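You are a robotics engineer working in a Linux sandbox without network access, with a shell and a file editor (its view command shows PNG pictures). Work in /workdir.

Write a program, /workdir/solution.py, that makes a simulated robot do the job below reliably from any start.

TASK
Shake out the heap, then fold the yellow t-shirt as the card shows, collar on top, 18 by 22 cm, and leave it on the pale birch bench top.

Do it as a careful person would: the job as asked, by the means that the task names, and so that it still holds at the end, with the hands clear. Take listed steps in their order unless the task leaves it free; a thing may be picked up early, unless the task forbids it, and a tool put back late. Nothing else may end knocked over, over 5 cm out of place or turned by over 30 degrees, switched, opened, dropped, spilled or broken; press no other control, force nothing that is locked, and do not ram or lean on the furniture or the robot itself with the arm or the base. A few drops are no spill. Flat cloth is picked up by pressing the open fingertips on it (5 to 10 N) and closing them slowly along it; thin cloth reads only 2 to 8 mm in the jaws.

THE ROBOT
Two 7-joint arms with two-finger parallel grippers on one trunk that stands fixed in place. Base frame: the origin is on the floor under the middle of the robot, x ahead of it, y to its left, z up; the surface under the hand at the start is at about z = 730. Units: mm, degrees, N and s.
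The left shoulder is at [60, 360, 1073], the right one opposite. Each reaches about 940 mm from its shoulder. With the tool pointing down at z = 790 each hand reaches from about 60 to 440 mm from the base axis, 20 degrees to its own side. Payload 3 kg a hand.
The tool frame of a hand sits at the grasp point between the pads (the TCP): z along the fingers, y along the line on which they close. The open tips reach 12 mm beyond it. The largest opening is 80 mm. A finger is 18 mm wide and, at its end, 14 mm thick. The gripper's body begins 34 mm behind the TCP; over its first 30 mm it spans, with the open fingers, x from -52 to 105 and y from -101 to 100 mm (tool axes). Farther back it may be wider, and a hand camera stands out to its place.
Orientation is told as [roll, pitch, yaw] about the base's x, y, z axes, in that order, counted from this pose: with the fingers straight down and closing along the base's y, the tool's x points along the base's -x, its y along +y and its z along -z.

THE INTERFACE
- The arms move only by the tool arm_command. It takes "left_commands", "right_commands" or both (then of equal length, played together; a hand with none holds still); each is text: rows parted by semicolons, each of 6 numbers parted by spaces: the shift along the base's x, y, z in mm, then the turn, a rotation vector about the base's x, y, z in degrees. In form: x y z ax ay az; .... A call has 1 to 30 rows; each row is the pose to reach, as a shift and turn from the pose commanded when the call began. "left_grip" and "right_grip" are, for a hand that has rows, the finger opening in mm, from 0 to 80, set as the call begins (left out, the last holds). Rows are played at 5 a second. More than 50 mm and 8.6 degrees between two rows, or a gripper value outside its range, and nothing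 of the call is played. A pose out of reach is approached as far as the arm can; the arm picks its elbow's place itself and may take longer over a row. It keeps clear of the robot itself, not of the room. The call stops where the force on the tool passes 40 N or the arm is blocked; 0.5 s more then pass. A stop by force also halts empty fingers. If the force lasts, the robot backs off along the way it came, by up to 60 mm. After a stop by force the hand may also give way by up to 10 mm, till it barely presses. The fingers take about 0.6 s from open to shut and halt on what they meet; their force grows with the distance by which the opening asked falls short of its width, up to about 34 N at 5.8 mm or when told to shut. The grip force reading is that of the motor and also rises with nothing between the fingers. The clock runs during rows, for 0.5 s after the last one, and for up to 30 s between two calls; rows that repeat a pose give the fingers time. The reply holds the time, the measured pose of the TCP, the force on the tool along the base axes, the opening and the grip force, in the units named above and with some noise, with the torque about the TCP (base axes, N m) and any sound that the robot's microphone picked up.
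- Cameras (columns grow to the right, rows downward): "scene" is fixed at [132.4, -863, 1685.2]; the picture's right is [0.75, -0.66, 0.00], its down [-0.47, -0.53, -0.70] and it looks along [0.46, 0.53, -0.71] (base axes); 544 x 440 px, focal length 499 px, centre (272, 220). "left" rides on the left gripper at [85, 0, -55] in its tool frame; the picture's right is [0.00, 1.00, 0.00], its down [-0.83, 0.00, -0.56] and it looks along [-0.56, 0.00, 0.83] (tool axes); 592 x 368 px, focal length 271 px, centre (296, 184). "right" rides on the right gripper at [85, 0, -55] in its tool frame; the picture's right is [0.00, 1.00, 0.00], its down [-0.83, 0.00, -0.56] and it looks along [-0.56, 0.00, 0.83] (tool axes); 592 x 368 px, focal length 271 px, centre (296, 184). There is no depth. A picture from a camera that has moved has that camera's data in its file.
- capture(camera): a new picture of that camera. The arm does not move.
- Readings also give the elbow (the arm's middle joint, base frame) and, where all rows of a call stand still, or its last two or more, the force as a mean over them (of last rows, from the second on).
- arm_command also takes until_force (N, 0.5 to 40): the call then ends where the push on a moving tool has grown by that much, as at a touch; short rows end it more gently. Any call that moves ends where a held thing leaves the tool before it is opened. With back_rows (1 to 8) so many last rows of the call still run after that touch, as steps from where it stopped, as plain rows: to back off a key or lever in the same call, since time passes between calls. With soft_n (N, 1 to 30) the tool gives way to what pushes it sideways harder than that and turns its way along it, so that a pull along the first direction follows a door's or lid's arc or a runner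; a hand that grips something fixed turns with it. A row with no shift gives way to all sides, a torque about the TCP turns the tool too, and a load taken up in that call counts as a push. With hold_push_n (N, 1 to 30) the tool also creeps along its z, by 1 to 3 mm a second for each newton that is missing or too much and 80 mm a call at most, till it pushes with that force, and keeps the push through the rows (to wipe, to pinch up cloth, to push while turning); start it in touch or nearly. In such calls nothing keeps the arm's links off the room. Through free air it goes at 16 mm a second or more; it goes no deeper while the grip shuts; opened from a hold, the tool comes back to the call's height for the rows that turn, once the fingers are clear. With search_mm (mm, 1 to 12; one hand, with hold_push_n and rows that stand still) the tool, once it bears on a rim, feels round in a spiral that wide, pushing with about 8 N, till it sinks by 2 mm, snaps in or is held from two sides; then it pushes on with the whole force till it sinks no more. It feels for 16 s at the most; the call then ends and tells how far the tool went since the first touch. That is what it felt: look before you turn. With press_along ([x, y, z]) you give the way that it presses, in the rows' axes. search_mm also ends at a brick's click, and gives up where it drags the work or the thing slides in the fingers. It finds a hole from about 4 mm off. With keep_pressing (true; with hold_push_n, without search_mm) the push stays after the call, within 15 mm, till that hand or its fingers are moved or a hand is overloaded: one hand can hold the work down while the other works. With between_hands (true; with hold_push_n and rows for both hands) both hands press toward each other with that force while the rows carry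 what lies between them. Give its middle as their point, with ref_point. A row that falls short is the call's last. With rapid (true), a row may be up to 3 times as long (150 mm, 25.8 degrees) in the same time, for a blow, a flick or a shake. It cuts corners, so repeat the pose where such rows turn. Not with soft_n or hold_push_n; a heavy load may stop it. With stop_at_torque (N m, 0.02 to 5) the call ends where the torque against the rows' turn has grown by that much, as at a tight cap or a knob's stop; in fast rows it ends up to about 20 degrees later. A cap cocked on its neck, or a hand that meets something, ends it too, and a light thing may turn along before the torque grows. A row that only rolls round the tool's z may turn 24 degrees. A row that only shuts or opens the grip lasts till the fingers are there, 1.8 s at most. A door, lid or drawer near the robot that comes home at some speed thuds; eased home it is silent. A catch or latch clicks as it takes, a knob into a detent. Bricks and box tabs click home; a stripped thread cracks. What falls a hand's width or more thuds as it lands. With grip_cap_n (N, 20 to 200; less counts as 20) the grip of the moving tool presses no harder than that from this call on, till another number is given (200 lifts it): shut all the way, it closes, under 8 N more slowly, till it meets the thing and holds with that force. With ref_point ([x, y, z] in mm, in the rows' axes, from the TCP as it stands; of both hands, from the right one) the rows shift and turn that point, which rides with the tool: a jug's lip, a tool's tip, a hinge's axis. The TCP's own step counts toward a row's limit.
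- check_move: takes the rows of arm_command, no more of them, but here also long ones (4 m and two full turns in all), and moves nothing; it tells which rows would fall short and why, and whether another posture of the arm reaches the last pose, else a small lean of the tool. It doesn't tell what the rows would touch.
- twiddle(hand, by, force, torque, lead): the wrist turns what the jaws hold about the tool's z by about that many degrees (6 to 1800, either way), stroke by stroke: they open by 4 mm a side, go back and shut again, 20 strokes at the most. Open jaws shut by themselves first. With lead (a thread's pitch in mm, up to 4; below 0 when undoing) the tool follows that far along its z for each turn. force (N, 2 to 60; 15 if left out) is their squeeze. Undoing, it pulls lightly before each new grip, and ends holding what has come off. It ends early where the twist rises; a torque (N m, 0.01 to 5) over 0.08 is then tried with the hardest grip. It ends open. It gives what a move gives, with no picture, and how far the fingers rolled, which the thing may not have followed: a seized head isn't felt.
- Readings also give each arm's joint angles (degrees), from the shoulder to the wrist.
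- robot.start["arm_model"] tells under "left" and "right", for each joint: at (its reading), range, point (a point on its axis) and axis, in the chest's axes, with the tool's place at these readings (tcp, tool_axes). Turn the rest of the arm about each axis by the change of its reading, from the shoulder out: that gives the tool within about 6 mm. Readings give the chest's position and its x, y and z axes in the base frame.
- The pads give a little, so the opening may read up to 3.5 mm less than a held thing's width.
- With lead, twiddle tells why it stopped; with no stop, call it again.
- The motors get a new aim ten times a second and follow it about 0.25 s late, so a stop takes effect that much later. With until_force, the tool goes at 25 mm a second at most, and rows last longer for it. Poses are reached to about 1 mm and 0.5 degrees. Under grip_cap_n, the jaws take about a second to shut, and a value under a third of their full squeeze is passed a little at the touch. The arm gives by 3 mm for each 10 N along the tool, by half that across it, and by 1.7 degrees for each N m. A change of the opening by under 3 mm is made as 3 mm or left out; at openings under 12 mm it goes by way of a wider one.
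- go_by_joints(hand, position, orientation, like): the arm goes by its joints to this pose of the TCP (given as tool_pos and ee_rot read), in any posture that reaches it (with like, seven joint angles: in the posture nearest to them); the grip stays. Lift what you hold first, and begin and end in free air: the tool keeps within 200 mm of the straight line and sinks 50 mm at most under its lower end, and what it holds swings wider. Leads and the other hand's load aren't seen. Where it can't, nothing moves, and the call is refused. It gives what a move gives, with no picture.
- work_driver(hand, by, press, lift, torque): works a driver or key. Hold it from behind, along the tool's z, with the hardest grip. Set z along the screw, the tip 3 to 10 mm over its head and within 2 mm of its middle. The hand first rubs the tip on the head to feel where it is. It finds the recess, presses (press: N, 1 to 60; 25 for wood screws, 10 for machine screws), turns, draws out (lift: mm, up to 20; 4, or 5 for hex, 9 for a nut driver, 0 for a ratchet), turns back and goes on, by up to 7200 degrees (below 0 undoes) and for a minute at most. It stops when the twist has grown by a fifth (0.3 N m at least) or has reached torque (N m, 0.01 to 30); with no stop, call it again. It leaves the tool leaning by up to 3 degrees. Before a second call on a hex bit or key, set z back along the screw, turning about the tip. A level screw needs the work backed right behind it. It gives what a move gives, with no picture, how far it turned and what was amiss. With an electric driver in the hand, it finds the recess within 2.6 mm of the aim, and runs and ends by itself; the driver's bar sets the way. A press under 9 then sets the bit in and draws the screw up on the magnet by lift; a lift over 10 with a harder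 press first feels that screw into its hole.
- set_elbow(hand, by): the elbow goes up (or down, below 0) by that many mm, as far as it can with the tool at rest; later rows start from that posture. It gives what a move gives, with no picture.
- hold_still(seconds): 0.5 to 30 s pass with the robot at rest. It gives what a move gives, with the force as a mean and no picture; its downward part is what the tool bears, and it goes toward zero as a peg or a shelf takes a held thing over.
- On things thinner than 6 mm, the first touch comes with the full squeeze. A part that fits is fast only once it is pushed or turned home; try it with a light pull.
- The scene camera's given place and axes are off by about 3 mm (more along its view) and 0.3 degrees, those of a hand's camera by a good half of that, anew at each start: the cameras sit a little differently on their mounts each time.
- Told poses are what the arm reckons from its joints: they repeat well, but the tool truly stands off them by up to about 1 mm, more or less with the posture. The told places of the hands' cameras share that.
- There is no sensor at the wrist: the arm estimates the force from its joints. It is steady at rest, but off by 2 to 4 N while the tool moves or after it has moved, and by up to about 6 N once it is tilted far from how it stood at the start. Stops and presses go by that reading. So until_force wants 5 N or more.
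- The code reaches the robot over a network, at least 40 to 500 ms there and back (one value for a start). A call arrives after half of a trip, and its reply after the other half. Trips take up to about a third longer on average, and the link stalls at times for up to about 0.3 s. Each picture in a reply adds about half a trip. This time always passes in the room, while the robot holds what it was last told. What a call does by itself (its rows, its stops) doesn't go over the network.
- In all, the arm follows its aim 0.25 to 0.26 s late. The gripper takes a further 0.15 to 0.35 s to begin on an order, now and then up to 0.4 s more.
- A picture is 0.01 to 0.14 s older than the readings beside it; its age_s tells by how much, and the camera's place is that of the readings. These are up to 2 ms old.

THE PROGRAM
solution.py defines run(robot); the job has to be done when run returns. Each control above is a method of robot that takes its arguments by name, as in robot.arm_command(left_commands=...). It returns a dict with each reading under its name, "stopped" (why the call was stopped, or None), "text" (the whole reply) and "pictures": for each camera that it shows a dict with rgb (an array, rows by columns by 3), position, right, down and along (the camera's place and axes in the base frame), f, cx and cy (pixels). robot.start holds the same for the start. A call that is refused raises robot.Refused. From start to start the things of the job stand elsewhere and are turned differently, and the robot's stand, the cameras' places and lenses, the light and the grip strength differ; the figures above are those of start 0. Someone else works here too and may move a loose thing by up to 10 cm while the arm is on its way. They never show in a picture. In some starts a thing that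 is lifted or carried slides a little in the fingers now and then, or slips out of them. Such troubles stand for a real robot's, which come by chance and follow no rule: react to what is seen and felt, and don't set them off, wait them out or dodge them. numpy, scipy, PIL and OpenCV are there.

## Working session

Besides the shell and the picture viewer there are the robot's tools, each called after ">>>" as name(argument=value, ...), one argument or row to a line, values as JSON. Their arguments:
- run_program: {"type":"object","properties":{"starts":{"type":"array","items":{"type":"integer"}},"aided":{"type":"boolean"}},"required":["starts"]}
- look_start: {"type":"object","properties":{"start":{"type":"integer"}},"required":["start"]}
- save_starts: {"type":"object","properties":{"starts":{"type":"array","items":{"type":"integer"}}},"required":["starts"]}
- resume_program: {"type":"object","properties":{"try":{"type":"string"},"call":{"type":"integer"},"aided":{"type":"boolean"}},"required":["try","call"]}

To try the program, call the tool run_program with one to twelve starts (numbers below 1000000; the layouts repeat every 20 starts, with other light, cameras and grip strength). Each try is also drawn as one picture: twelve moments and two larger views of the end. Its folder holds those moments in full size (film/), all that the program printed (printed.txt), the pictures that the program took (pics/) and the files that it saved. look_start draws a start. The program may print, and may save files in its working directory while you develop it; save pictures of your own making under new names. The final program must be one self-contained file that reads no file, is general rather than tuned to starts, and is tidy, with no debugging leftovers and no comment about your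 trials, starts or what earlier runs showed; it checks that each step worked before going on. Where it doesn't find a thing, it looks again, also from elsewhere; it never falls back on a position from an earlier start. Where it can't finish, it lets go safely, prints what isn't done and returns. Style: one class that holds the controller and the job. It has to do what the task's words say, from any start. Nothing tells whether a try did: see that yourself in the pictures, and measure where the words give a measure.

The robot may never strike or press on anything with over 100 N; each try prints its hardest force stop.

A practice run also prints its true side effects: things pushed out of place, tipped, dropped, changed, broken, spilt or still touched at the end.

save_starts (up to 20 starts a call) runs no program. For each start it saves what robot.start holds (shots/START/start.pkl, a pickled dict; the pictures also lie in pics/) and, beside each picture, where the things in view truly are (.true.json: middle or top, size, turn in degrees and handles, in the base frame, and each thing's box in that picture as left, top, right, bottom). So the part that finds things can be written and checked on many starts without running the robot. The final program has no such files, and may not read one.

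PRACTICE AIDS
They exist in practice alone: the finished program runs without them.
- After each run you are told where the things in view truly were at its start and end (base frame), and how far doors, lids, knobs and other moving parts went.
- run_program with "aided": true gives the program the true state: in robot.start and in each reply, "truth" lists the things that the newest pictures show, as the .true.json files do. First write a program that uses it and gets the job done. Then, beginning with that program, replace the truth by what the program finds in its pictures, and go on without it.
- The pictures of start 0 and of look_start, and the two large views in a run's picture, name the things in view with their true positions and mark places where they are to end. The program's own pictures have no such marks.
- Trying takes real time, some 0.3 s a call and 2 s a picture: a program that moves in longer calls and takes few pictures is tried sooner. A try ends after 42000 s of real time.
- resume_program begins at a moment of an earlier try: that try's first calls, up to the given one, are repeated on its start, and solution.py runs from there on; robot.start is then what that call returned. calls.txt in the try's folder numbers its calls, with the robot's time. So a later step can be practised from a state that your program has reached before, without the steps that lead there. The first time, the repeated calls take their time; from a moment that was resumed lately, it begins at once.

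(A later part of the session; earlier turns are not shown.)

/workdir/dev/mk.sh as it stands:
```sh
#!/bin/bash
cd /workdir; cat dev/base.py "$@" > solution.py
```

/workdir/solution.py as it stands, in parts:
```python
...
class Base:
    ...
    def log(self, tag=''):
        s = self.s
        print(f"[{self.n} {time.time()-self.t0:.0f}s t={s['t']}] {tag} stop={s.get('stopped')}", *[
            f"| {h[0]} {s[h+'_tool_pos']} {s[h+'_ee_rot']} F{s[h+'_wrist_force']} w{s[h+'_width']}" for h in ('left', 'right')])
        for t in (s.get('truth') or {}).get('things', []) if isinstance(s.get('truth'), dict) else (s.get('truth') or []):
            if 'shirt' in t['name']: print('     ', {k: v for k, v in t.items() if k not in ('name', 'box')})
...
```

>>> run_program(
  starts=[0],
  aided=true,
)

```text
start 0: the program ran to its end; ended at 23 s after 15 calls; force stops 0; side effects: child tee is still touched; picture: runs/002_start0/film.png
truly, at the start (base frame, mm): pale birch bench top top [650.0, -30.0, 730.0], turned -90.0 degrees; yellow t-shirt middle [487.0, -99.0, 762.0], its own corners (two of the hem, then the upper outer ends) [[566.0, -95.0, 731.0], [494.0, -104.0, 731.0], [438.0, -1.0, 731.0], [542.0, -176.0, 731.0]], the middle of its top edge [403.0, -77.0, 735.0], 21% lying open; folding card middle [905.0, -131.0, 863.0], turned -84.0 degrees
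truly, at the end (base frame, mm): pale birch bench top top [650.0, -30.0, 730.0], turned -90.0 degrees; yellow t-shirt middle [496.0, -102.0, 1275.0], its own corners (two of the hem, then the upper outer ends) [[559.0, -65.0, 1228.0], [509.0, -99.0, 1254.0], [438.0, -67.0, 1195.0], [583.0, -86.0, 1118.0]], the middle of its top edge [397.0, -125.0, 1217.0], 13% lying open
ck': [403.0, -77.0, 735.0]}
[10 12s t=12.0]  stop=None | l [552.8, 367.4, 1001.1] [0.0, 0.0, 0.0] F[0.1, -0.5, -0.5] w79.9 | r [490.1, -99.2, 790.7] [0.2, 0.2, -0.2] F[0.9, 0.7, 0.6] w79.9
      {'centre': [488.0, -102.0, 757.0], 'corners': [[589.0, -149.0, 733.0], [439.0, 18.0, 739.0], [388.0, -65.0, 732.0], [558.0, -199.0, 734.0]], 'top_z': 818.0, 'own_corners': [[566.0, -95.0, 731.0], [494.0, -103.0, 731.0], [437.0, -1.0, 731.0], [542.0, -176.0, 731.0]], 'lies_open': 0.2, 'neck': [403.0, -77.0, 735.0]}
[11 48s t=15.1]  stop=None | l [553.0, 367.4, 1001.0] [0.0, 0.0, 0.0] F[0.0, -1.0, -0.3] w79.9 | r [489.9, -99.7, 790.4] [0.4, -0.1, 0.3] F[-0.1, 0.6, -0.9] w7.9
      {'centre': [488.0, -104.0, 757.0], 'corners': [[587.0, -98.0, 741.0], [437.0, 15.0, 742.0], [388.0, -83.0, 733.0], [558.0, -199.0, 734.0]], 'top_z': 824.0, 'own_corners': [[567.0, -95.0, 731.0], [494.0, -102.0, 731.0], [438.0, -2.0, 731.0], [542.0, -176.0, 731.0]], 'lies_open': 0.2, 'neck': [402.0, -77.0, 735.0]}
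[12 91s t=18.5]  stop=None | l [553.1, 367.3, 1001.0] [0.0, 0.0, -0.1] F[-0.2, -0.4, -0.5] w79.9 | r [490.3, -100.8, 1349.4] [0.4, -0.1, 0.3] F[0.3, 0.3, -0.3] w7.7
      {'centre': [497.0, -101.0, 1275.0], 'corners': [[554.0, -137.0, 1204.0], [597.0, -52.0, 1215.0], [402.0, -65.0, 1280.0], [392.0, -122.0, 1225.0]], 'top_z': 1383.0, 'own_corners': [[558.0, -63.0, 1228.0], [509.0, -98.0, 1254.0], [439.0, -66.0, 1195.0], [585.0, -82.0, 1119.0]], 'lies_open': 0.13, 'neck': [397.0, -122.0, 1217.0]}
[14 137s t=22.3]  stop=None | l [489.8, 329.7, 1150.3] [0.3, -50.0, -90.3] F[0.2, -1.5, -1.5] w79.9 | r [490.3, -100.8, 1349.4] [0.4, -0.1, 0.3] F[0.6, 1.5, -0.1] w7.7
      {'centre': [496.0, -102.0, 1275.0], 'corners': [[554.0, -140.0, 1205.0], [598.0, -57.0, 1208.0], [400.0, -67.0, 1280.0], [392.0, -124.0, 1226.0]], 'top_z': 1383.0, 'own_corners': [[558.0, -64.0, 1227.0], [509.0, -99.0, 1255.0], [438.0, -67.0, 1195.0], [583.0, -86.0, 1118.0]], 'lies_open': 0.13, 'neck': [397.0, -125.0, 1218.0]}
[15 140s t=22.3]  stop=None | l [489.8, 329.7, 1150.3] [0.3, -50.0, -90.3] F[0.2, -1.5, -1.5] w79.9 | r [490.3, -100.8, 1349.4] [0.4, -0.1, 0.3] F[0.6, 1.5, -0.1] w7.7
      {'centre': [496.0, -102.0, 1275.0], 'corners': [[554.0, -140.0, 1205.0], [598.0, -57.0, 1208.0], [400.0, -67.0, 1280.0], [392.0, -124.0, 1226.0]], 'top_z': 1383.0, 'own_corners': [[558.0, -64.0, 1227.0], [509.0, -99.0, 1255.0], [438.0, -67.0, 1195.0], [583.0, -86.0, 1118.0]], 'lies_open': 0.13, 'neck': [397.0, -125.0, 1218.0]}
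```

```bash
cd /workdir; ls runs/002_start0 runs/002_start0/*/; head -30 runs/002_start0/printed.txt | cut -c1-250; cat runs/002_start0/calls.txt | cut -c1-150
```

```text
runs/002_start0:
calls.txt
film
film.png
pics
printed.txt
solution.py

runs/002_start0/film/:
00_0s.png
01_0s.png
02_6s.png
03_6s.png
04_11s.png
05_11s.png
06_18s.png
07_18s.png
08_19s.png
09_19s.png
10_23s.png
11_23s.png

runs/002_start0/pics/:
000_left.json
000_left.png
000_right.json
000_right.png
000_scene.json
000_scene.png
002_right.json
002_right.png
004_right.json
004_right.png
007_right.json
007_right.png
009_right.json
009_right.png
016_scene.json
016_scene.png
018_left.json
018_left.png
/workdir/runs/002_start0 ['.link', 'solution.py', 'printed.txt', 'pics'] True 2
<class 'list'>
[1 1s t=1.6]  stop=None | l [553.4, 367.2, 1000.8] [0.0, 0.0, 0.0] F[1.3, -0.6, -0.5] w79.9 | r [679.9, -139.8, 960.0] [0.0, -29.7, 0.2] F[1.0, 1.3, 0.4] w79.9
      {'centre': [487.0, -99.0, 762.0], 'corners': [[588.0, -150.0, 734.0], [439.0, 18.0, 738.0], [389.0, -55.0, 732.0], [558.0, -199.0, 734.0]], 'top_z': 841.0, 'own_corners': [[566.0, -95.0, 731.0], [494.0, -104.0, 731.0], [438.0, -1.0, 731.0], [54
[] t: 1.6
left_tool_pos: [553.4, 367.2, 1000.8]
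left_ee_rot: [0.0, 0.0, 0.0]
left_wrist_force: [1.3, -0.6, -0.5]
left_wrist_torque: [0.1, 0.21, -0.07]
left_width: 79.9
left_grip_force: 0.0
left_joint angles: [0.0, -4.1, -0.8, 134.6, -0.1, 49.6, -0.8]
left_elbow: [120.0, 360.7, 1394.1]
right_tool_pos: [679.9, -139.8, 960.0]
right_ee_rot: [0.0, -29.7, 0.2]
right_wrist_force: [1.0, 1.3, 0.4]
right_wrist_torque: [-0.32, 0.25, -0.22]
right_width: 79.9
right_grip_force: 0.0
right_joint angles: [24.8, 18.4, -6.7, 121.1, -30.1, 14.2, 46.3]
right_elbow: [224.9, -294.1, 1346.8]
right joints allow a turn about the tool's z of: [140.0, -280.0]
chest position: [0.2, -0.0, 1072.8]
chest axes: [[1.0, 0.0, -0.0002], [0.0, 1.0, 0.0], [0.0002, 0.0, 1.0]]
[3 2s t=3.4]  stop=None | l [553.1, 367.2, 1001.0] [0.0, 0.0, -0.1] F[1.3, -0.5, -0.1] w79.9 | r [769.8, -230.0, 960.7] [0.2, -35.1, -0.2] F[-1.3, 0.4, -0.2] w79.9
      {'centre': [487.0, -99.0, 762.0], 'corners': [[588.0, -150.0, 734.0], [439.0, 18.0, 738.0], [389.0, -55.0, 732.0], [558.0, -199.0, 734.0]], 'top_z': 841.0, 'own_corners': [[566.0, -95.0, 731.0], [494.0, -104.0, 731.0], [438.0, -1.0, 731.0], [54
[5 3s t=5.5]  stop=None | l [553.2, 367.2, 1001.0] [0.0, 0.0, 0.0] F[0.7, -1.2, -0.6] w79.9 | r [760.4, -50.1, 959.6] [-0.1, -35.1, -0.3] F[1.2, 0.2, 0.7] w79.9
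      {'centre': [487.0, -99.0, 762.0], 'corners': [[588.0, -150.0, 734.0], [439.0, 18.0, 738.0], [389.0, -55.0, 732.0], [558.0, -199.0, 734.0]], 'top_z': 841.0, 'own_corners': [[566.0, -95.0, 731.0], [494.0, -104.0, 731.0], [438.0, -1.0, 731.0], [54
[7 5s t=8.4]  stop=None | l [553.2, 367.4, 1000.9] [0.0, 0.0, 0.0] F[0.9, 0.2, 0.0] w79.9 | r [529.6, -99.9, 1049.9] [0.2, 33.5, 0.4] F[2.8, 1.9, -1.4] w79.9
      {'centre': [487.0, -99.0, 762.0], 'corners': [[588.0, -150.0, 734.0], [439.0, 18.0, 738.0], [389.0, -55.0, 732.0], [558.0, -199.0, 734.0]], 'top_z': 841.0, 'own_corners': [[566.0, -95.0, 731.0], [494.0, -104.0, 731.0], [438.0, -1.0, 731.0], [54
1 1.6 s arm_command
2 1.9 s capture
3 3.4 s arm_command
4 3.6 s capture
5 5.5 s arm_command
6 5.8 s capture
7 8.4 s arm_command
8 8.7 s capture
9 10.6 s arm_command
10 12.0 s arm_command
11 15.1 s arm_command
12 18.5 s arm_command
13 18.8 s capture
14 22.3 s arm_command
15 22.5 s capture
```

View /workdir/runs/002_start0/film.png

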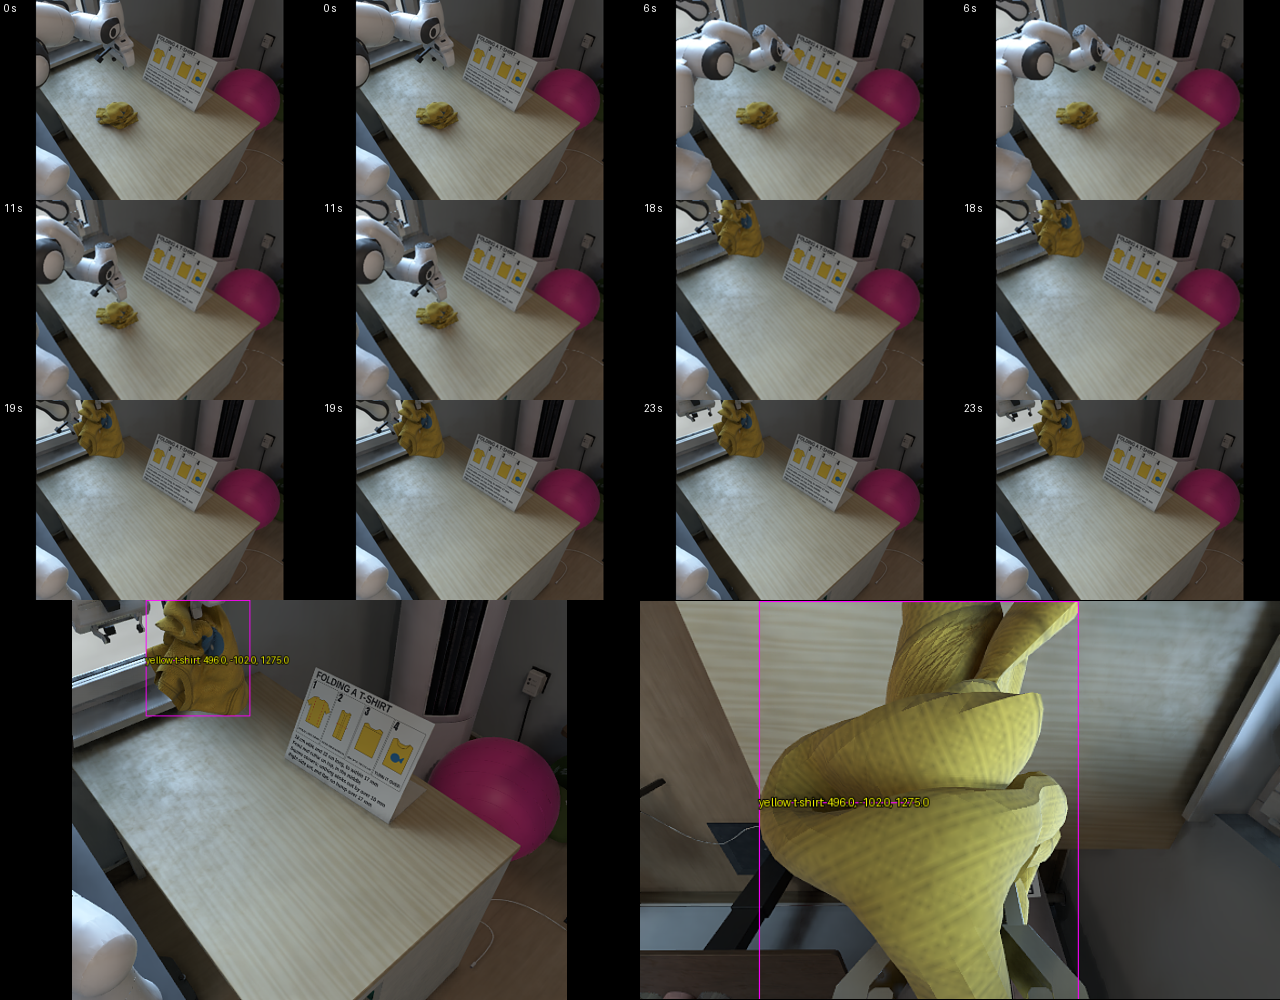

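```bash
cd /workdir && python3 -c "
import cv2, numpy as np
ims=[cv2.imread(f'runs/002_start0/pics/{n}.png')[::-1,::-1] for n in ['002_right','004_right','007_right','018_left']]
im=np.vstack([np.hstack(ims[:2]),np.hstack(ims[2:])])
cv2.imwrite('tmp/a.png',cv2.resize(im,None,fx=1.5,fy=1.5,interpolation=cv2.INTER_CUBIC))
"; ps aux | head -20; which gcc g++ cc clang; pip list 2>/dev/null
```

```text
USER       PID %CPU %MEM    VSZ   RSS TTY      STAT START   TIME COMMAND
root         1  0.2  0.3  64936 12696 ?        S<Ll 12:42   0:03 /process_api --firecracker-init --addr 0.0.0.0:2024 --max-ws-buffer-size 32768 --block-local-connections --log-vsock-port 5002 --control-vsock-port 5001 --listen-vsock-port 2024 --tcp-readiness-only --auth-required
root         2  0.0  0.0      0     0 ?        S    12:42   0:00 [kthreadd]
root         3  0.0  0.0      0     0 ?        S    12:42   0:00 [pool_workqueue_release]
root         4  0.0  0.0      0     0 ?        I<   12:42   0:00 [kworker/R-rcu_gp]
root         5  0.0  0.0      0     0 ?        I<   12:42   0:00 [kworker/R-sync_wq]
root         6  0.0  0.0      0     0 ?        I<   12:42   0:00 [kworker/R-kvfree_rcu_reclaim]
root         7  0.0  0.0      0     0 ?        I<   12:42   0:00 [kworker/R-slub_flushwq]
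root         8  0.0  0.0      0     0 ?        I<   12:42   0:00 [kworker/R-netns]
root         9  0.0  0.0      0     0 ?        I    12:42   0:00 [kworker/0:0-mm_percpu_wq]
root        10  0.0  0.0      0     0 ?        I<   12:42   0:00 [kworker/0:0H-kblockd]
root        13  0.0  0.0      0     0 ?        I<   12:42   0:00 [kworker/R-mm_percpu_wq]
root        14  0.0  0.0      0     0 ?        S    12:42   0:00 [ksoftirqd/0]
root        15  0.0  0.0      0     0 ?        I    12:42   0:00 [rcu_preempt]
root        16  0.0  0.0      0     0 ?        S    12:42   0:00 [rcu_exp_par_gp_kthread_worker/0]
root        17  0.0  0.0      0     0 ?        S    12:42   0:00 [rcu_exp_gp_kthread_worker]
root        18  0.0  0.0      0     0 ?        S    12:42   0:00 [migration/0]
root        19  0.0  0.0      0     0 ?        I<   12:42   0:00 [kworker/R-vmap_drain]
root        20  0.0  0.0      0     0 ?        I<   12:42   0:00 [kworker/R-vmap_drain_helpers]
root        21  0.0  0.0      0     0 ?        S    12:42   0:00 [cpuhp/0]which: no gcc in (/usr/local/sbin:/usr/local/bin:/usr/sbin:/usr/bin:/sbin:/bin)
which: no g++ in (/usr/local/sbin:/usr/local/bin:/usr/sbin:/usr/bin:/sbin:/bin)
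which: no cc in (/usr/local/sbin:/usr/local/bin:/usr/sbin:/usr/bin:/sbin:/bin)
which: no clang in (/usr/local/sbin:/usr/local/bin:/usr/sbin:/usr/bin:/sbin:/bin)
```

View /workdir/tmp/a.png

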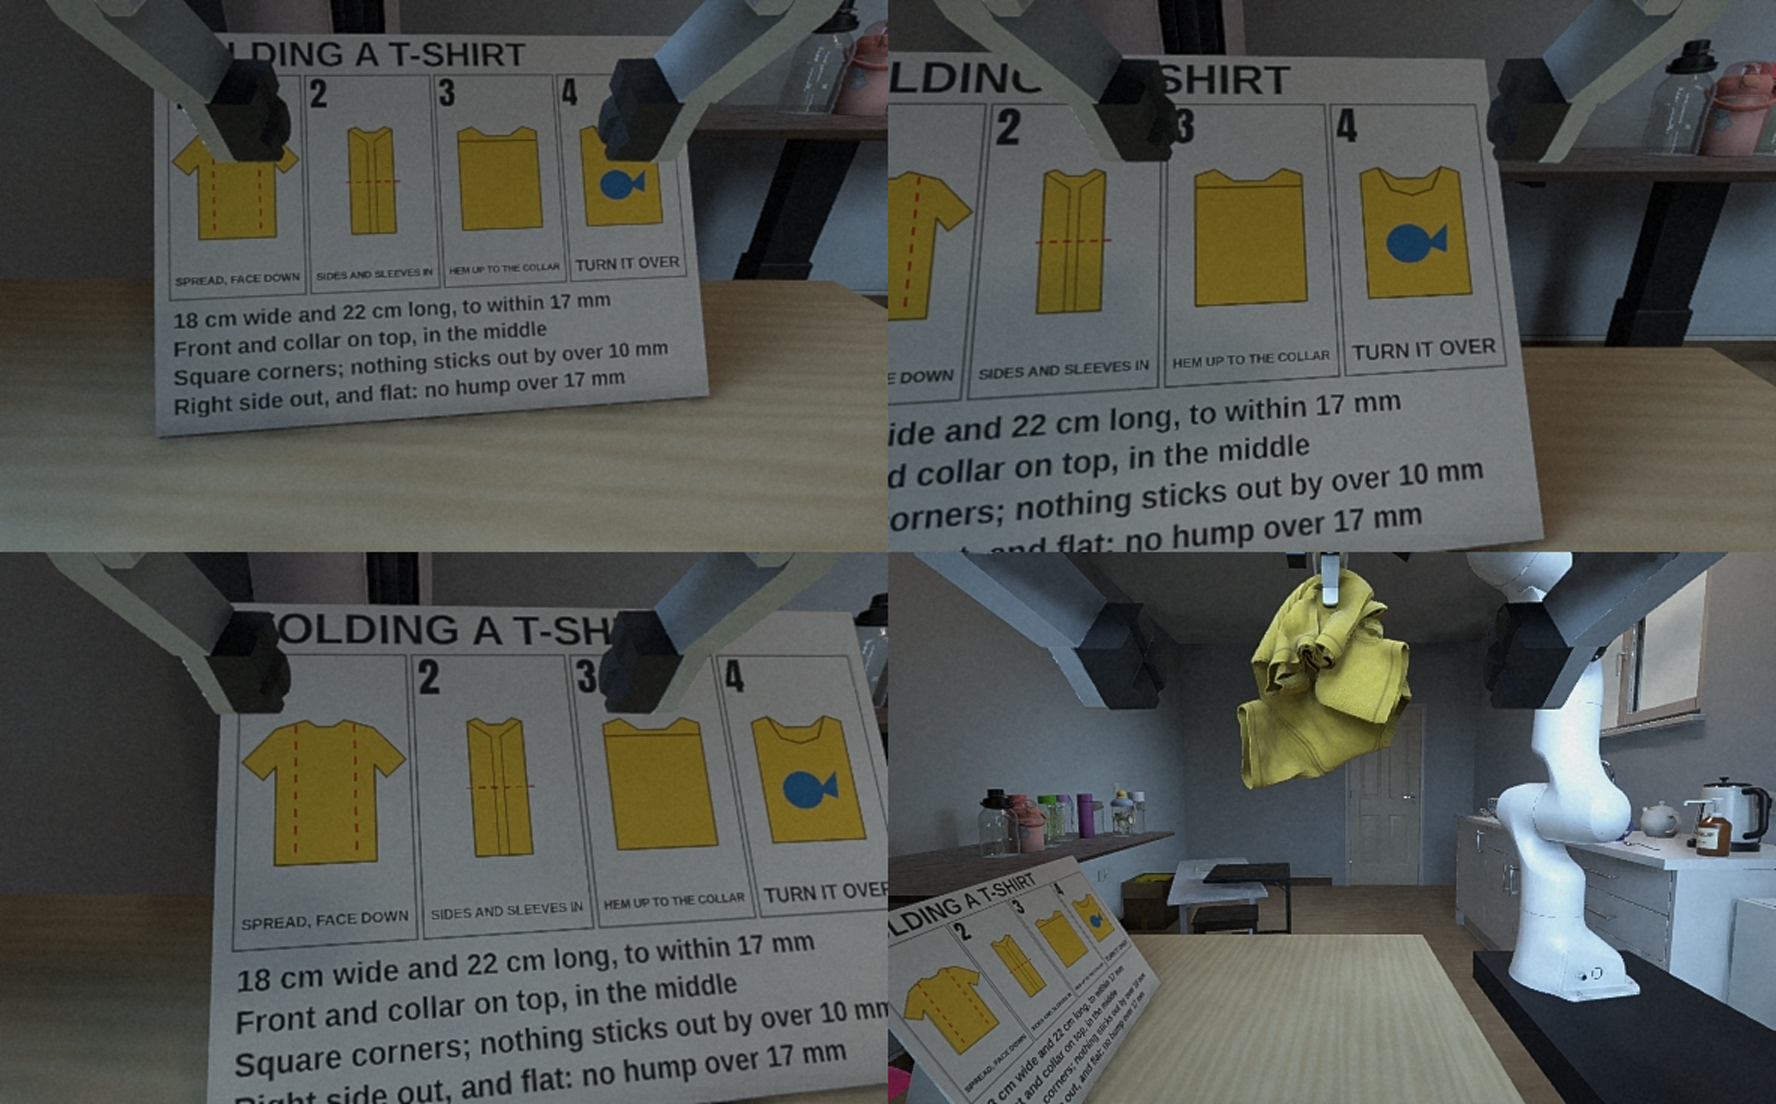

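```bash
cd /workdir
cat > tmp/col.py <<'EOF'
import pickle, numpy as np, cv2
ims=[]
for s in range(20):
    d=pickle.load(open(f'shots/{s}/start.pkl','rb'))
    out=[]
    for c in ('scene','right'):
        p=d['pictures'][c]
        im=cv2.GaussianBlur(p['rgb'].astype(np.float32),(0,0),0.8)+4
        y=np.log((im[...,0]+im[...,1])/2/im[...,2])
        X,Y=np.meshgrid(np.arange(270,770,3.),np.arange(-450,350,3.),indexing='ij')
        P=np.stack([X,Y,X*0+730],-1)-p['position']
        z=P@p['along'];u=p['cx']+p['f']*(P@p['right'])/z;v=p['cy']+p['f']*(P@p['down'])/z
        o=cv2.remap(y,u.astype('f4'),v.astype('f4'),1,borderValue=np.nan)
        r=np.hypot(X-490,Y+90)
        out.append((np.round(np.nanpercentile(o[r>220],[5,50,99]),2).tolist(),np.round(np.nanpercentile(o[r<60],[5,50,95]),2).tolist(),p['f']))
        if c=='right': ims.append(cv2.resize(p['rgb'][...,::-1],(296,184),interpolation=cv2.INTER_AREA))
    print(s,*[[['%.2f'%v for v in q] if isinstance(q,list) else q for q in o] for o in out])
cv2.imwrite('tmp/a.png',np.vstack([np.hstack(ims[i*5:i*5+5]) for i in range(4)]))
EOF
python3 -W ignore tmp/col.py | tr -d "'"
```

```text
0 [[-0.13, -0.01, 0.12], [0.56, 0.90, 1.10], 499.1] [[-0.08, 0.08, 0.15], [0.41, 0.66, 0.78], 271.3]
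1 [[-0.13, 0.06, 0.27], [0.01, 0.84, 1.03], 516.4] [[0.10, 0.22, 0.29], [0.50, 0.75, 1.06], 271.3]
2 [[-0.24, 0.12, 0.20], [0.48, 0.67, 0.83], 438.5] [[0.16, 0.20, 0.25], [nan, nan, nan], 271.3]
3 [[-0.03, 0.06, 0.14], [0.75, 0.96, 1.19], 481.7] [[-0.00, 0.09, 0.15], [0.70, 0.78, 0.90], 271.3]
4 [[-0.14, 0.14, 0.23], [0.56, 0.76, 0.90], 398.1] [[0.06, 0.19, 0.23], [nan, nan, nan], 271.3]
5 [[-0.18, 0.01, 0.17], [0.42, 0.76, 0.92], 534.4] [[0.03, 0.15, 0.22], [nan, nan, nan], 271.3]
6 [[-0.05, 0.07, 0.19], [0.76, 0.98, 1.14], 507.2] [[-0.01, 0.12, 0.20], [0.69, 0.79, 0.95], 271.3]
7 [[-0.08, 0.11, 0.20], [0.34, 0.82, 0.97], 465.7] [[0.08, 0.15, 0.20], [0.47, 0.78, 1.01], 271.3]
8 [[-0.20, 0.06, 0.21], [0.49, 0.71, 0.80], 413.2] [[0.03, 0.12, 0.22], [0.68, 0.80, 0.91], 271.3]
9 [[-0.17, 0.10, 0.20], [0.53, 0.72, 0.82], 468.1] [[0.05, 0.18, 0.23], [0.61, 0.79, 0.91], 271.3]
10 [[-0.07, 0.01, 0.13], [0.71, 0.88, 1.05], 436.0] [[0.01, 0.09, 0.16], [0.67, 0.81, 0.94], 271.3]
11 [[-0.16, 0.01, 0.09], [0.54, 0.71, 0.91], 523.2] [[0.01, 0.10, 0.15], [0.47, 0.73, 0.84], 271.3]
12 [[-0.09, -0.01, 0.09], [0.68, 0.91, 1.09], 604.4] [[0.04, 0.13, 0.17], [nan, nan, nan], 271.3]
13 [[-0.06, 0.06, 0.20], [0.70, 0.92, 1.09], 604.4] [[0.03, 0.17, 0.24], [0.76, 0.88, 1.04], 271.3]
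14 [[-0.15, 0.09, 0.16], [0.49, 0.73, 0.84], 431.1] [[0.03, 0.15, 0.20], [0.58, 0.78, 1.24], 271.3]
15 [[-0.08, 0.05, 0.22], [0.47, 0.90, 1.09], 470.5] [[0.06, 0.19, 0.28], [0.62, 0.81, 1.14], 271.3]
16 [[-0.10, 0.14, 0.22], [-0.15, 0.67, 0.82], 435.1] [[0.04, 0.13, 0.20], [0.60, 0.78, 0.96], 271.3]
17 [[-0.11, 0.05, 0.17], [0.39, 0.88, 1.01], 401.6] [[-0.00, 0.14, 0.20], [0.42, 0.69, 0.82], 271.3]
18 [[-0.12, -0.03, 0.90], [0.41, 0.75, 0.92], 428.7] [[-0.05, 0.07, 0.17], [0.62, 0.72, 0.90], 271.3]
19 [[-0.13, 0.21, 0.30], [0.65, 0.82, 0.94], 399.8] [[0.10, 0.19, 0.23], [0.50, 0.82, 0.87], 271.3]
```

```bash
cd /workdir && cat > dev/base.py <<'EOF'
import time, os, pickle
import numpy as np
import cv2
from scipy import ndimage
from scipy.spatial.transform import Rotation as Rot

def rpy(r=0, p=0, y=0):
    return Rot.from_euler('xyz', [r, p, y], degrees=True)
SIDE = {'left': 1, 'right': -1}
OTHER = {'left': 'right', 'right': 'left'}
START = int(os.getcwd().split('start')[-1].split('_')[0]) if 'start' in os.getcwd() else 0
def unit(v):
    v = np.array(v, float); return v / np.linalg.norm(v)

class Base:
    X1, Y1, RES, NX, NY = 800., 520., 1.5, 380, 740
    def __init__(self, robot):
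        self.robot = robot
        self.s = robot.start
        self.t0 = time.time()
        self.n = 0
        self.z = 730.
        self.f = open('log.txt', 'w')
    def pos(self, h): return np.array(self.s[h + '_tool_pos'], float)
    def rot(self, h): return rpy(*self.s[h + '_ee_rot'])
    def say(self, *a): print(*a, file=self.f, flush=True)
    def truth(self):
        for t in self.s.get('truth') or []:
            if 'shirt' in t['name']: self._t = t
        return getattr(self, '_t', None)
    def log(self, tag='', hands=('left', 'right')):
        s = self.s
        self.say(f"[{self.n} {time.time()-self.t0:.0f}s t={s['t']}] {tag} {s.get('stopped') or ''}", *[
            f"| {h[0]} {s[h+'_tool_pos']} {np.round(s[h+'_ee_rot']).astype(int).tolist()} F{s[h+'_wrist_force']} w{s[h+'_width']}" for h in hands])
        t = self.truth()
        if t: self.say('      T', np.array(t['own_corners']).astype(int).tolist(), 'neck', t['neck'], 'top', t['top_z'], 'open', t['lies_open'])
    def cap(self, cam):
        r = self.robot.capture(camera=cam); self.n += 1
        self.s = r
        return r['pictures'][cam]
    def path(self, ways, grips=None, step=48., turn=8.2, tag='', **kw):
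        """ways: {hand: [(pos, rot), ...]} equal lengths."""
        hands = list(ways)
        rows = {h: [] for h in hands}
        cur = {h: (self.pos(h), self.rot(h)) for h in hands}
        for i in range(len(ways[hands[0]])):
            nxt = {}
            n = 1
            for h in hands:
                p, r = ways[h][i]
                p = cur[h][0] if p is None else np.array(p, float)
                r = cur[h][1] if r is None else r
                nxt[h] = (p, r)
                n = max(n, int(np.ceil(np.linalg.norm(p - cur[h][0]) / step)), int(np.ceil(np.degrees((r * cur[h][1].inv()).magnitude()) / turn)))
            for h in hands:
                rv = (nxt[h][1] * cur[h][1].inv()).as_rotvec()
                for k in range(1, n + 1):
                    rows[h].append((cur[h][0] + (nxt[h][0] - cur[h][0]) * k / n, Rot.from_rotvec(rv * k / n) * cur[h][1]))
            cur = nxt
        N = len(rows[hands[0]])
        for a in range(0, N, 30):
            args = dict(kw)
            for h in hands:
                p0, r0 = self.pos(h), self.rot(h)
                args[h + '_commands'] = '; '.join(' '.join(f'{v:.2f}' for v in [*(p - p0), *(r * r0.inv()).as_rotvec(degrees=True)]) for p, r in rows[h][a:a + 30])
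                if grips and h in grips and a == 0: args[h + '_grip'] = grips[h]
            self.s = self.robot.arm_command(**args); self.n += 1
            self.log(tag, hands)
            if self.s['stopped']: break
        return self.s
    def fast(self, ways, grips=None, **kw):
        return self.path(ways, grips, step=kw.pop('step', 110.), turn=20., rapid=True, **kw)
    def move(self, h, p=None, r=None, grip=None, **kw):
        return self.path({h: [(p, r)]}, None if grip is None else {h: grip}, **kw)
    def grip(self, h, w, n=1, **kw):
        return self.path({h: [(None, None)] * n}, {h: w}, **kw)
    # ---- vision
    def xy(self, rc):
        rc = np.asarray(rc, float)
        return np.stack([self.X1 - rc[..., 0] * self.RES, self.Y1 - rc[..., 1] * self.RES], -1)
    def px(self, p):
        return (int(round((self.Y1 - p[1]) / self.RES)), int(round((self.X1 - p[0]) / self.RES)))
    def ortho(self, p, dz=3):
        G = self.xy(np.stack(np.mgrid[:self.NX, :self.NY], -1))
        P = np.dstack([G, np.full(G.shape[:2], self.z + dz)]) - p['position']
        z = np.maximum(P @ p['along'], 1)
        u = p['cx'] - .5 + p['f'] * (P @ p['right']) / z; v = p['cy'] - .5 + p['f'] * (P @ p['down']) / z
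        return cv2.remap(p['rgb'], u.astype('f4'), v.astype('f4'), cv2.INTER_CUBIC)
    def mask(self, im):
        f = cv2.GaussianBlur(im.astype('f4'), (0, 0), .8) + 4
        y = np.log((f[..., 0] + f[..., 1]) / 2 / f[..., 2])
        blue = np.log(f[..., 2] / f[..., 0]) > .6
        m = (y > np.median(y[im.max(2) > 0]) + .3)
        m = cv2.morphologyEx(m.astype('u1'), cv2.MORPH_OPEN, np.ones((3, 3), 'u1'))
        n, lab, st, _ = cv2.connectedComponentsWithStats(m)
        return ndimage.binary_fill_holes(lab == 1 + np.argmax(st[1:, 4]))
    def view_pose(self, x, y, z=1290, yaw=0):
        r = rpy(0, 34, yaw)
        return np.array([x, y, z]) - r.apply([-85, 0, 55]), r
    def look(self, h, name):
        im = self.ortho(self.cap(h)); m = self.mask(im)
        self.im = im[..., ::-1].copy(); self.name = f'o{self.n:03d}_{name}.png'
        t = self.truth()
        if t:
            for c, col in zip(t['own_corners'] + [t['neck']], [(0, 0, 255)] * 2 + [(255, 0, 0)] * 2 + [(255, 0, 255)]):
                cv2.circle(self.im, self.px(c), 3, col, -1)
        cv2.imwrite(self.name, self.im)
        return m
    def mark(self, p, d=None, w=50):
        if d is None: cv2.circle(self.im, self.px(p), 4, (0, 160, 0), 1)
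        else: cv2.line(self.im, self.px(p - d * w / 2), self.px(p + d * w / 2), (0, 160, 0), 1)
        cv2.imwrite(self.name, self.im)
    # ---- hands
    def yaw_for(self, h, d, mid=60):
        """yaw that closes along d"""
        a = np.degrees(np.arctan2(d[1], d[0])) - 90
        c = -SIDE[h] * mid
        return (a - c + 90) % 180 - 90 + c
    def pinch(self, spots, w=50, push=7, high=110):
        """spots {h: (xy, rot)}"""
        z = self.z + 12
        self.fast({h: [([*p, z + high], r), ([*p, z + 45], r)] for h, (p, r) in spots.items()}, {h: w for h in spots}, tag='over')
        self.path({h: [([*p, z + 12], r), ([*p, z + 4], r)] for h, (p, r) in spots.items()}, tag='down')
        self.path({h: [(None, None)] * 3 for h in spots}, hold_push_n=push, tag='press')
        self.path({h: [(None, None)] * 1 for h in spots}, {h: 0 for h in spots}, hold_push_n=push, tag='shut')
EOF
cat > dev/t2.py <<'EOF'
def run(robot):
    b = Base(robot)
    across = START % 2 == 0
    b.fast({'right': [b.view_pose(580, -80)], 'left': [b.view_pose(520, 330, 1250)]})
    m = b.look('right', 'heap')
    P = b.xy(np.argwhere(m)); c = P.mean(0)
    h = 'right'
    for k in range(4):
        if k == 0: d = unit([np.sin(START * 1.1), -np.cos(START * 1.1)])
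        else: d = unit(P[np.argmax(np.linalg.norm(P - b.pos(OTHER[h])[:2], axis=1))] - b.pos(OTHER[h])[:2])
        s = P @ d; tip = P[np.argmax(s)]
        near = P[np.linalg.norm(P - tip, axis=1) < 40]
        d = unit(tip - near.mean(0))
        if k: b.say('LEN', np.linalg.norm(tip - b.pos(OTHER[h])[:2]))
        cd = np.array([-d[1], d[0]]) if across else d
        p = tip - d * (20 if across else 12)
        b.mark(p, cd)
        b.pinch({h: (p, rpy(0, 0, b.yaw_for(h, cd)))})
        if k == 3: break
        o, sd = OTHER[h], SIDE[h]
        if k:
            q = b.pos(o)
            b.path({o: [(None, None)] * 3 + [(q + [0, -sd * 10, 40], None)]}, {o: 80}, tag='release')
        r = rpy(-sd * 25, 0, 0) * rpy(0, 0, -sd * (90 if across else 0))
        top = np.array([470, sd * 30, 1380.])
        b.fast({h: [(top, r)], o: [b.view_pose(520, -sd * 380, 1250)]}, tag='lift', step=80)
        lo = top - [0, 0, 110]
        b.fast({h: [(lo, r), (lo, r), (top, r), (top, r)] * 2 + [(top, r)]}, tag='shake', step=140)
        b.cap('scene')
        b.path({h: [([470, -sd * 110, 1270], r), ([470, sd * 130, 1010], r), ([470, sd * 380, 800], rpy(0, 0, -sd * (90 if across else 0)))]}, tag='drag')
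        b.fast({o: [b.view_pose(540, -sd * 30, 1250)]}, tag='view')
        m = b.look(o, 'drag')
        P = b.xy(np.argwhere(m))
        h = o
    L = np.linalg.norm(b.pos('left') - b.pos('right'))
    R = {h: rpy(0, 0, -SIDE[h] * (90 if across else 0)) for h in SIDE}
    W = lambda pts: {h: [([x, SIDE[h] * L / 2, z], R[h]) for x, z in pts] for h in SIDE}
    b.fast(W([(560, 1230)]), tag='lift2', step=80)
    b.fast(W([(560, 1130), (560, 1130), (560, 1230), (560, 1230)] * 2), tag='shake2', step=140)
    b.cap('scene')
    b.path(W([(690, 1120), (330, 770)]), tag='lay')
    b.path(W([(330, 770)] * 3 + [(330, 850)]), {h: 80 for h in SIDE}, tag='release')
    b.fast({'right': [b.view_pose(580, 0)], 'left': [b.view_pose(520, 380, 1250)]})
    b.look('right', 'laid')
    print('real', time.time() - b.t0, time.ctime(b.t0))
EOF
dev/mk.sh dev/t2.py
```

```text
(no output)
```

>>> run_program(
  starts=[0,1,3,6],
  aided=true,
)

```text
start 0: the program crashed; ended at 3 s after 2 calls; force stops 0; side effects: none; picture: runs/003_start0/film.png
truly, at the start (base frame, mm): pale birch bench top top [650.0, -30.0, 730.0], turned -90.0 degrees; yellow t-shirt middle [487.0, -99.0, 762.0], its own corners (two of the hem, then the upper outer ends) [[566.0, -95.0, 731.0], [494.0, -104.0, 731.0], [438.0, -1.0, 731.0], [542.0, -176.0, 731.0]], the middle of its top edge [403.0, -77.0, 735.0], 21% lying open; folding card middle [905.0, -131.0, 863.0], turned -84.0 degrees
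truly, at the end (base frame, mm): pale birch bench top top [650.0, -30.0, 730.0], turned -90.0 degrees; yellow t-shirt middle [487.0, -99.0, 762.0], its own corners (two of the hem, then the upper outer ends) [[566.0, -95.0, 731.0], [494.0, -104.0, 731.0], [438.0, -1.0, 731.0], [542.0, -176.0, 731.0]], the middle of its top edge [403.0, -77.0, 735.0], 21% lying open
Traceback (most recent call last):
  File "solution.py", line 143, in run
    b.pinch({h: (p, rpy(0, 0, b.yaw_for(h, cd)))})
    ~~~~~~~^^^^^^^^^^^^^^^^^^^^^^^^^^^^^^^^^^^^^^^
  File "solution.py", line 122, in pinch
    self.fast({h: [([*p, z + high], r), ([*p, z + 45], r)] for h, (p, r) in spots.items()}, {h: w for h in spots}, tag='over')
    ~~~~~~~~~^^^^^^^^^^^^^^^^^^^^^^^^^^^^^^^^^^^^^^^^^^^^^^^^^^^^^^^^^^^^^^^^^^^^^^^^^^^^^^^^^^^^^^^^^^^^^^^^^^^^^^^^^^^^^^^^^
  File "solution.py", line 72, in fast
    return self.path(ways, grips, step=kw.pop('step', 110.), turn=20., rapid=True, **kw)
           ~~~~~~~~~^^^^^^^^^^^^^^^^^^^^^^^^^^^^^^^^^^^^^^^^^^^^^^^^^^^^^^^^^^^^^^^^^^^^
  File "solution.py", line 45, in path
    cur = {h: (self.pos(h), self.rot(h)) for h in hands}
               ~~~~~~~~^^^
  File "solution.py", line 24, in pos
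    def pos(self, h): return np.array(self.s[h + '_tool_pos'], float)
                                      ~~~~~~^^^^^^^^^^^^^^^^^
KeyError: 'right_tool_pos'

start 1: the program crashed; ended at 3 s after 2 calls; force stops 0; side effects: none; picture: runs/003_start1/film.png
truly, at the start (base frame, mm): pale birch bench top top [650.0, -30.0, 730.0], turned -90.0 degrees; yellow t-shirt middle [487.0, -99.0, 762.0], its own corners (two of the hem, then the upper outer ends) [[566.0, -95.0, 731.0], [494.0, -104.0, 731.0], [438.0, -1.0, 731.0], [542.0, -176.0, 731.0]], the middle of its top edge [403.0, -77.0, 735.0], 21% lying open; folding card middle [902.0, -67.0, 863.0], turned -99.0 degrees
truly, at the end (base frame, mm): pale birch bench top top [650.0, -30.0, 730.0], turned -90.0 degrees; yellow t-shirt middle [487.0, -99.0, 762.0], its own corners (two of the hem, then the upper outer ends) [[566.0, -95.0, 731.0], [494.0, -104.0, 731.0], [438.0, -1.0, 731.0], [542.0, -176.0, 731.0]], the middle of its top edge [403.0, -77.0, 735.0], 21% lying open
Traceback (most recent call last):
  File "solution.py", line 143, in run
    b.pinch({h: (p, rpy(0, 0, b.yaw_for(h, cd)))})
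    ~~~~~~~^^^^^^^^^^^^^^^^^^^^^^^^^^^^^^^^^^^^^^^
  File "solution.py", line 122, in pinch
    self.fast({h: [([*p, z + high], r), ([*p, z + 45], r)] for h, (p, r) in spots.items()}, {h: w for h in spots}, tag='over')
    ~~~~~~~~~^^^^^^^^^^^^^^^^^^^^^^^^^^^^^^^^^^^^^^^^^^^^^^^^^^^^^^^^^^^^^^^^^^^^^^^^^^^^^^^^^^^^^^^^^^^^^^^^^^^^^^^^^^^^^^^^^
  File "solution.py", line 72, in fast
    return self.path(ways, grips, step=kw.pop('step', 110.), turn=20., rapid=True, **kw)
           ~~~~~~~~~^^^^^^^^^^^^^^^^^^^^^^^^^^^^^^^^^^^^^^^^^^^^^^^^^^^^^^^^^^^^^^^^^^^^
  File "solution.py", line 45, in path
    cur = {h: (self.pos(h), self.rot(h)) for h in hands}
               ~~~~~~~~^^^
  File "solution.py", line 24, in pos
    def pos(self, h): return np.array(self.s[h + '_tool_pos'], float)
                                      ~~~~~~^^^^^^^^^^^^^^^^^
KeyError: 'right_tool_pos'

start 3: the program crashed; ended at 3 s after 2 calls; force stops 0; side effects: none; picture: runs/003_start3/film.png
truly, at the start (base frame, mm): pale birch bench top top [650.0, -30.0, 730.0], turned -90.0 degrees; yellow t-shirt middle [493.0, -81.0, 762.0], its own corners (two of the hem, then the upper outer ends) [[414.0, -86.0, 731.0], [486.0, -77.0, 731.0], [542.0, -179.0, 731.0], [438.0, -4.0, 731.0]], the middle of its top edge [577.0, -103.0, 735.0], 20% lying open; folding card middle [923.0, -108.0, 863.0], turned -93.0 degrees
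truly, at the end (base frame, mm): pale birch bench top top [650.0, -30.0, 730.0], turned -90.0 degrees; yellow t-shirt middle [493.0, -81.0, 762.0], its own corners (two of the hem, then the upper outer ends) [[414.0, -86.0, 731.0], [486.0, -77.0, 731.0], [542.0, -179.0, 731.0], [438.0, -4.0, 731.0]], the middle of its top edge [577.0, -103.0, 735.0], 20% lying open
Traceback (most recent call last):
  File "solution.py", line 143, in run
    b.pinch({h: (p, rpy(0, 0, b.yaw_for(h, cd)))})
    ~~~~~~~^^^^^^^^^^^^^^^^^^^^^^^^^^^^^^^^^^^^^^^
  File "solution.py", line 122, in pinch
    self.fast({h: [([*p, z + high], r), ([*p, z + 45], r)] for h, (p, r) in spots.items()}, {h: w for h in spots}, tag='over')
    ~~~~~~~~~^^^^^^^^^^^^^^^^^^^^^^^^^^^^^^^^^^^^^^^^^^^^^^^^^^^^^^^^^^^^^^^^^^^^^^^^^^^^^^^^^^^^^^^^^^^^^^^^^^^^^^^^^^^^^^^^^
  File "solution.py", line 72, in fast
    return self.path(ways, grips, step=kw.pop('step', 110.), turn=20., rapid=True, **kw)
           ~~~~~~~~~^^^^^^^^^^^^^^^^^^^^^^^^^^^^^^^^^^^^^^^^^^^^^^^^^^^^^^^^^^^^^^^^^^^^
  File "solution.py", line 45, in path
    cur = {h: (self.pos(h), self.rot(h)) for h in hands}
               ~~~~~~~~^^^
  File "solution.py", line 24, in pos
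    def pos(self, h): return np.array(self.s[h + '_tool_pos'], float)
                                      ~~~~~~^^^^^^^^^^^^^^^^^
KeyError: 'right_tool_pos'

start 6: the program crashed; ended at 3 s after 2 calls; force stops 0; side effects: none; picture: runs/003_start6/film.png
truly, at the start (base frame, mm): pale birch bench top top [650.0, -30.0, 730.0], turned -90.0 degrees; yellow t-shirt middle [493.0, -81.0, 762.0], its own corners (two of the hem, then the upper outer ends) [[414.0, -86.0, 731.0], [486.0, -77.0, 731.0], [542.0, -179.0, 731.0], [438.0, -4.0, 731.0]], the middle of its top edge [577.0, -103.0, 735.0], 20% lying open
truly, at the end (base frame, mm): pale birch bench top top [650.0, -30.0, 730.0], turned -90.0 degrees; yellow t-shirt middle [493.0, -81.0, 762.0], its own corners (two of the hem, then the upper outer ends) [[414.0, -86.0, 731.0], [486.0, -77.0, 731.0], [542.0, -179.0, 731.0], [438.0, -4.0, 731.0]], the middle of its top edge [577.0, -103.0, 735.0], 20% lying open
Traceback (most recent call last):
  File "solution.py", line 143, in run
    b.pinch({h: (p, rpy(0, 0, b.yaw_for(h, cd)))})
    ~~~~~~~^^^^^^^^^^^^^^^^^^^^^^^^^^^^^^^^^^^^^^^
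  File "solution.py", line 122, in pinch
    self.fast({h: [([*p, z + high], r), ([*p, z + 45], r)] for h, (p, r) in spots.items()}, {h: w for h in spots}, tag='over')
    ~~~~~~~~~^^^^^^^^^^^^^^^^^^^^^^^^^^^^^^^^^^^^^^^^^^^^^^^^^^^^^^^^^^^^^^^^^^^^^^^^^^^^^^^^^^^^^^^^^^^^^^^^^^^^^^^^^^^^^^^^^
  File "solution.py", line 72, in fast
    return self.path(ways, grips, step=kw.pop('step', 110.), turn=20., rapid=True, **kw)
           ~~~~~~~~~^^^^^^^^^^^^^^^^^^^^^^^^^^^^^^^^^^^^^^^^^^^^^^^^^^^^^^^^^^^^^^^^^^^^
  File "solution.py", line 45, in path
    cur = {h: (self.pos(h), self.rot(h)) for h in hands}
               ~~~~~~~~^^^
  File "solution.py", line 24, in pos
    def pos(self, h): return np.array(self.s[h + '_tool_pos'], float)
                                      ~~~~~~^^^^^^^^^^^^^^^^^
KeyError: 'right_tool_pos'
```

```bash
cd /workdir && sed -i "s/        self.s = r$/        self.s = {**self.s, **r}/" dev/base.py && cat > dev/tail.py <<'EOF'

_run = run
def run(robot):
    import traceback
    try: _run(robot)
    except Exception as e:
        open('err.txt', 'w').write(traceback.format_exc()); print('ERR', repr(e)[:200])
EOF
sed -i 's#"$@" >#"$@" dev/tail.py >#' dev/mk.sh; dev/mk.sh dev/t2.py
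```

```text
(no output)
```

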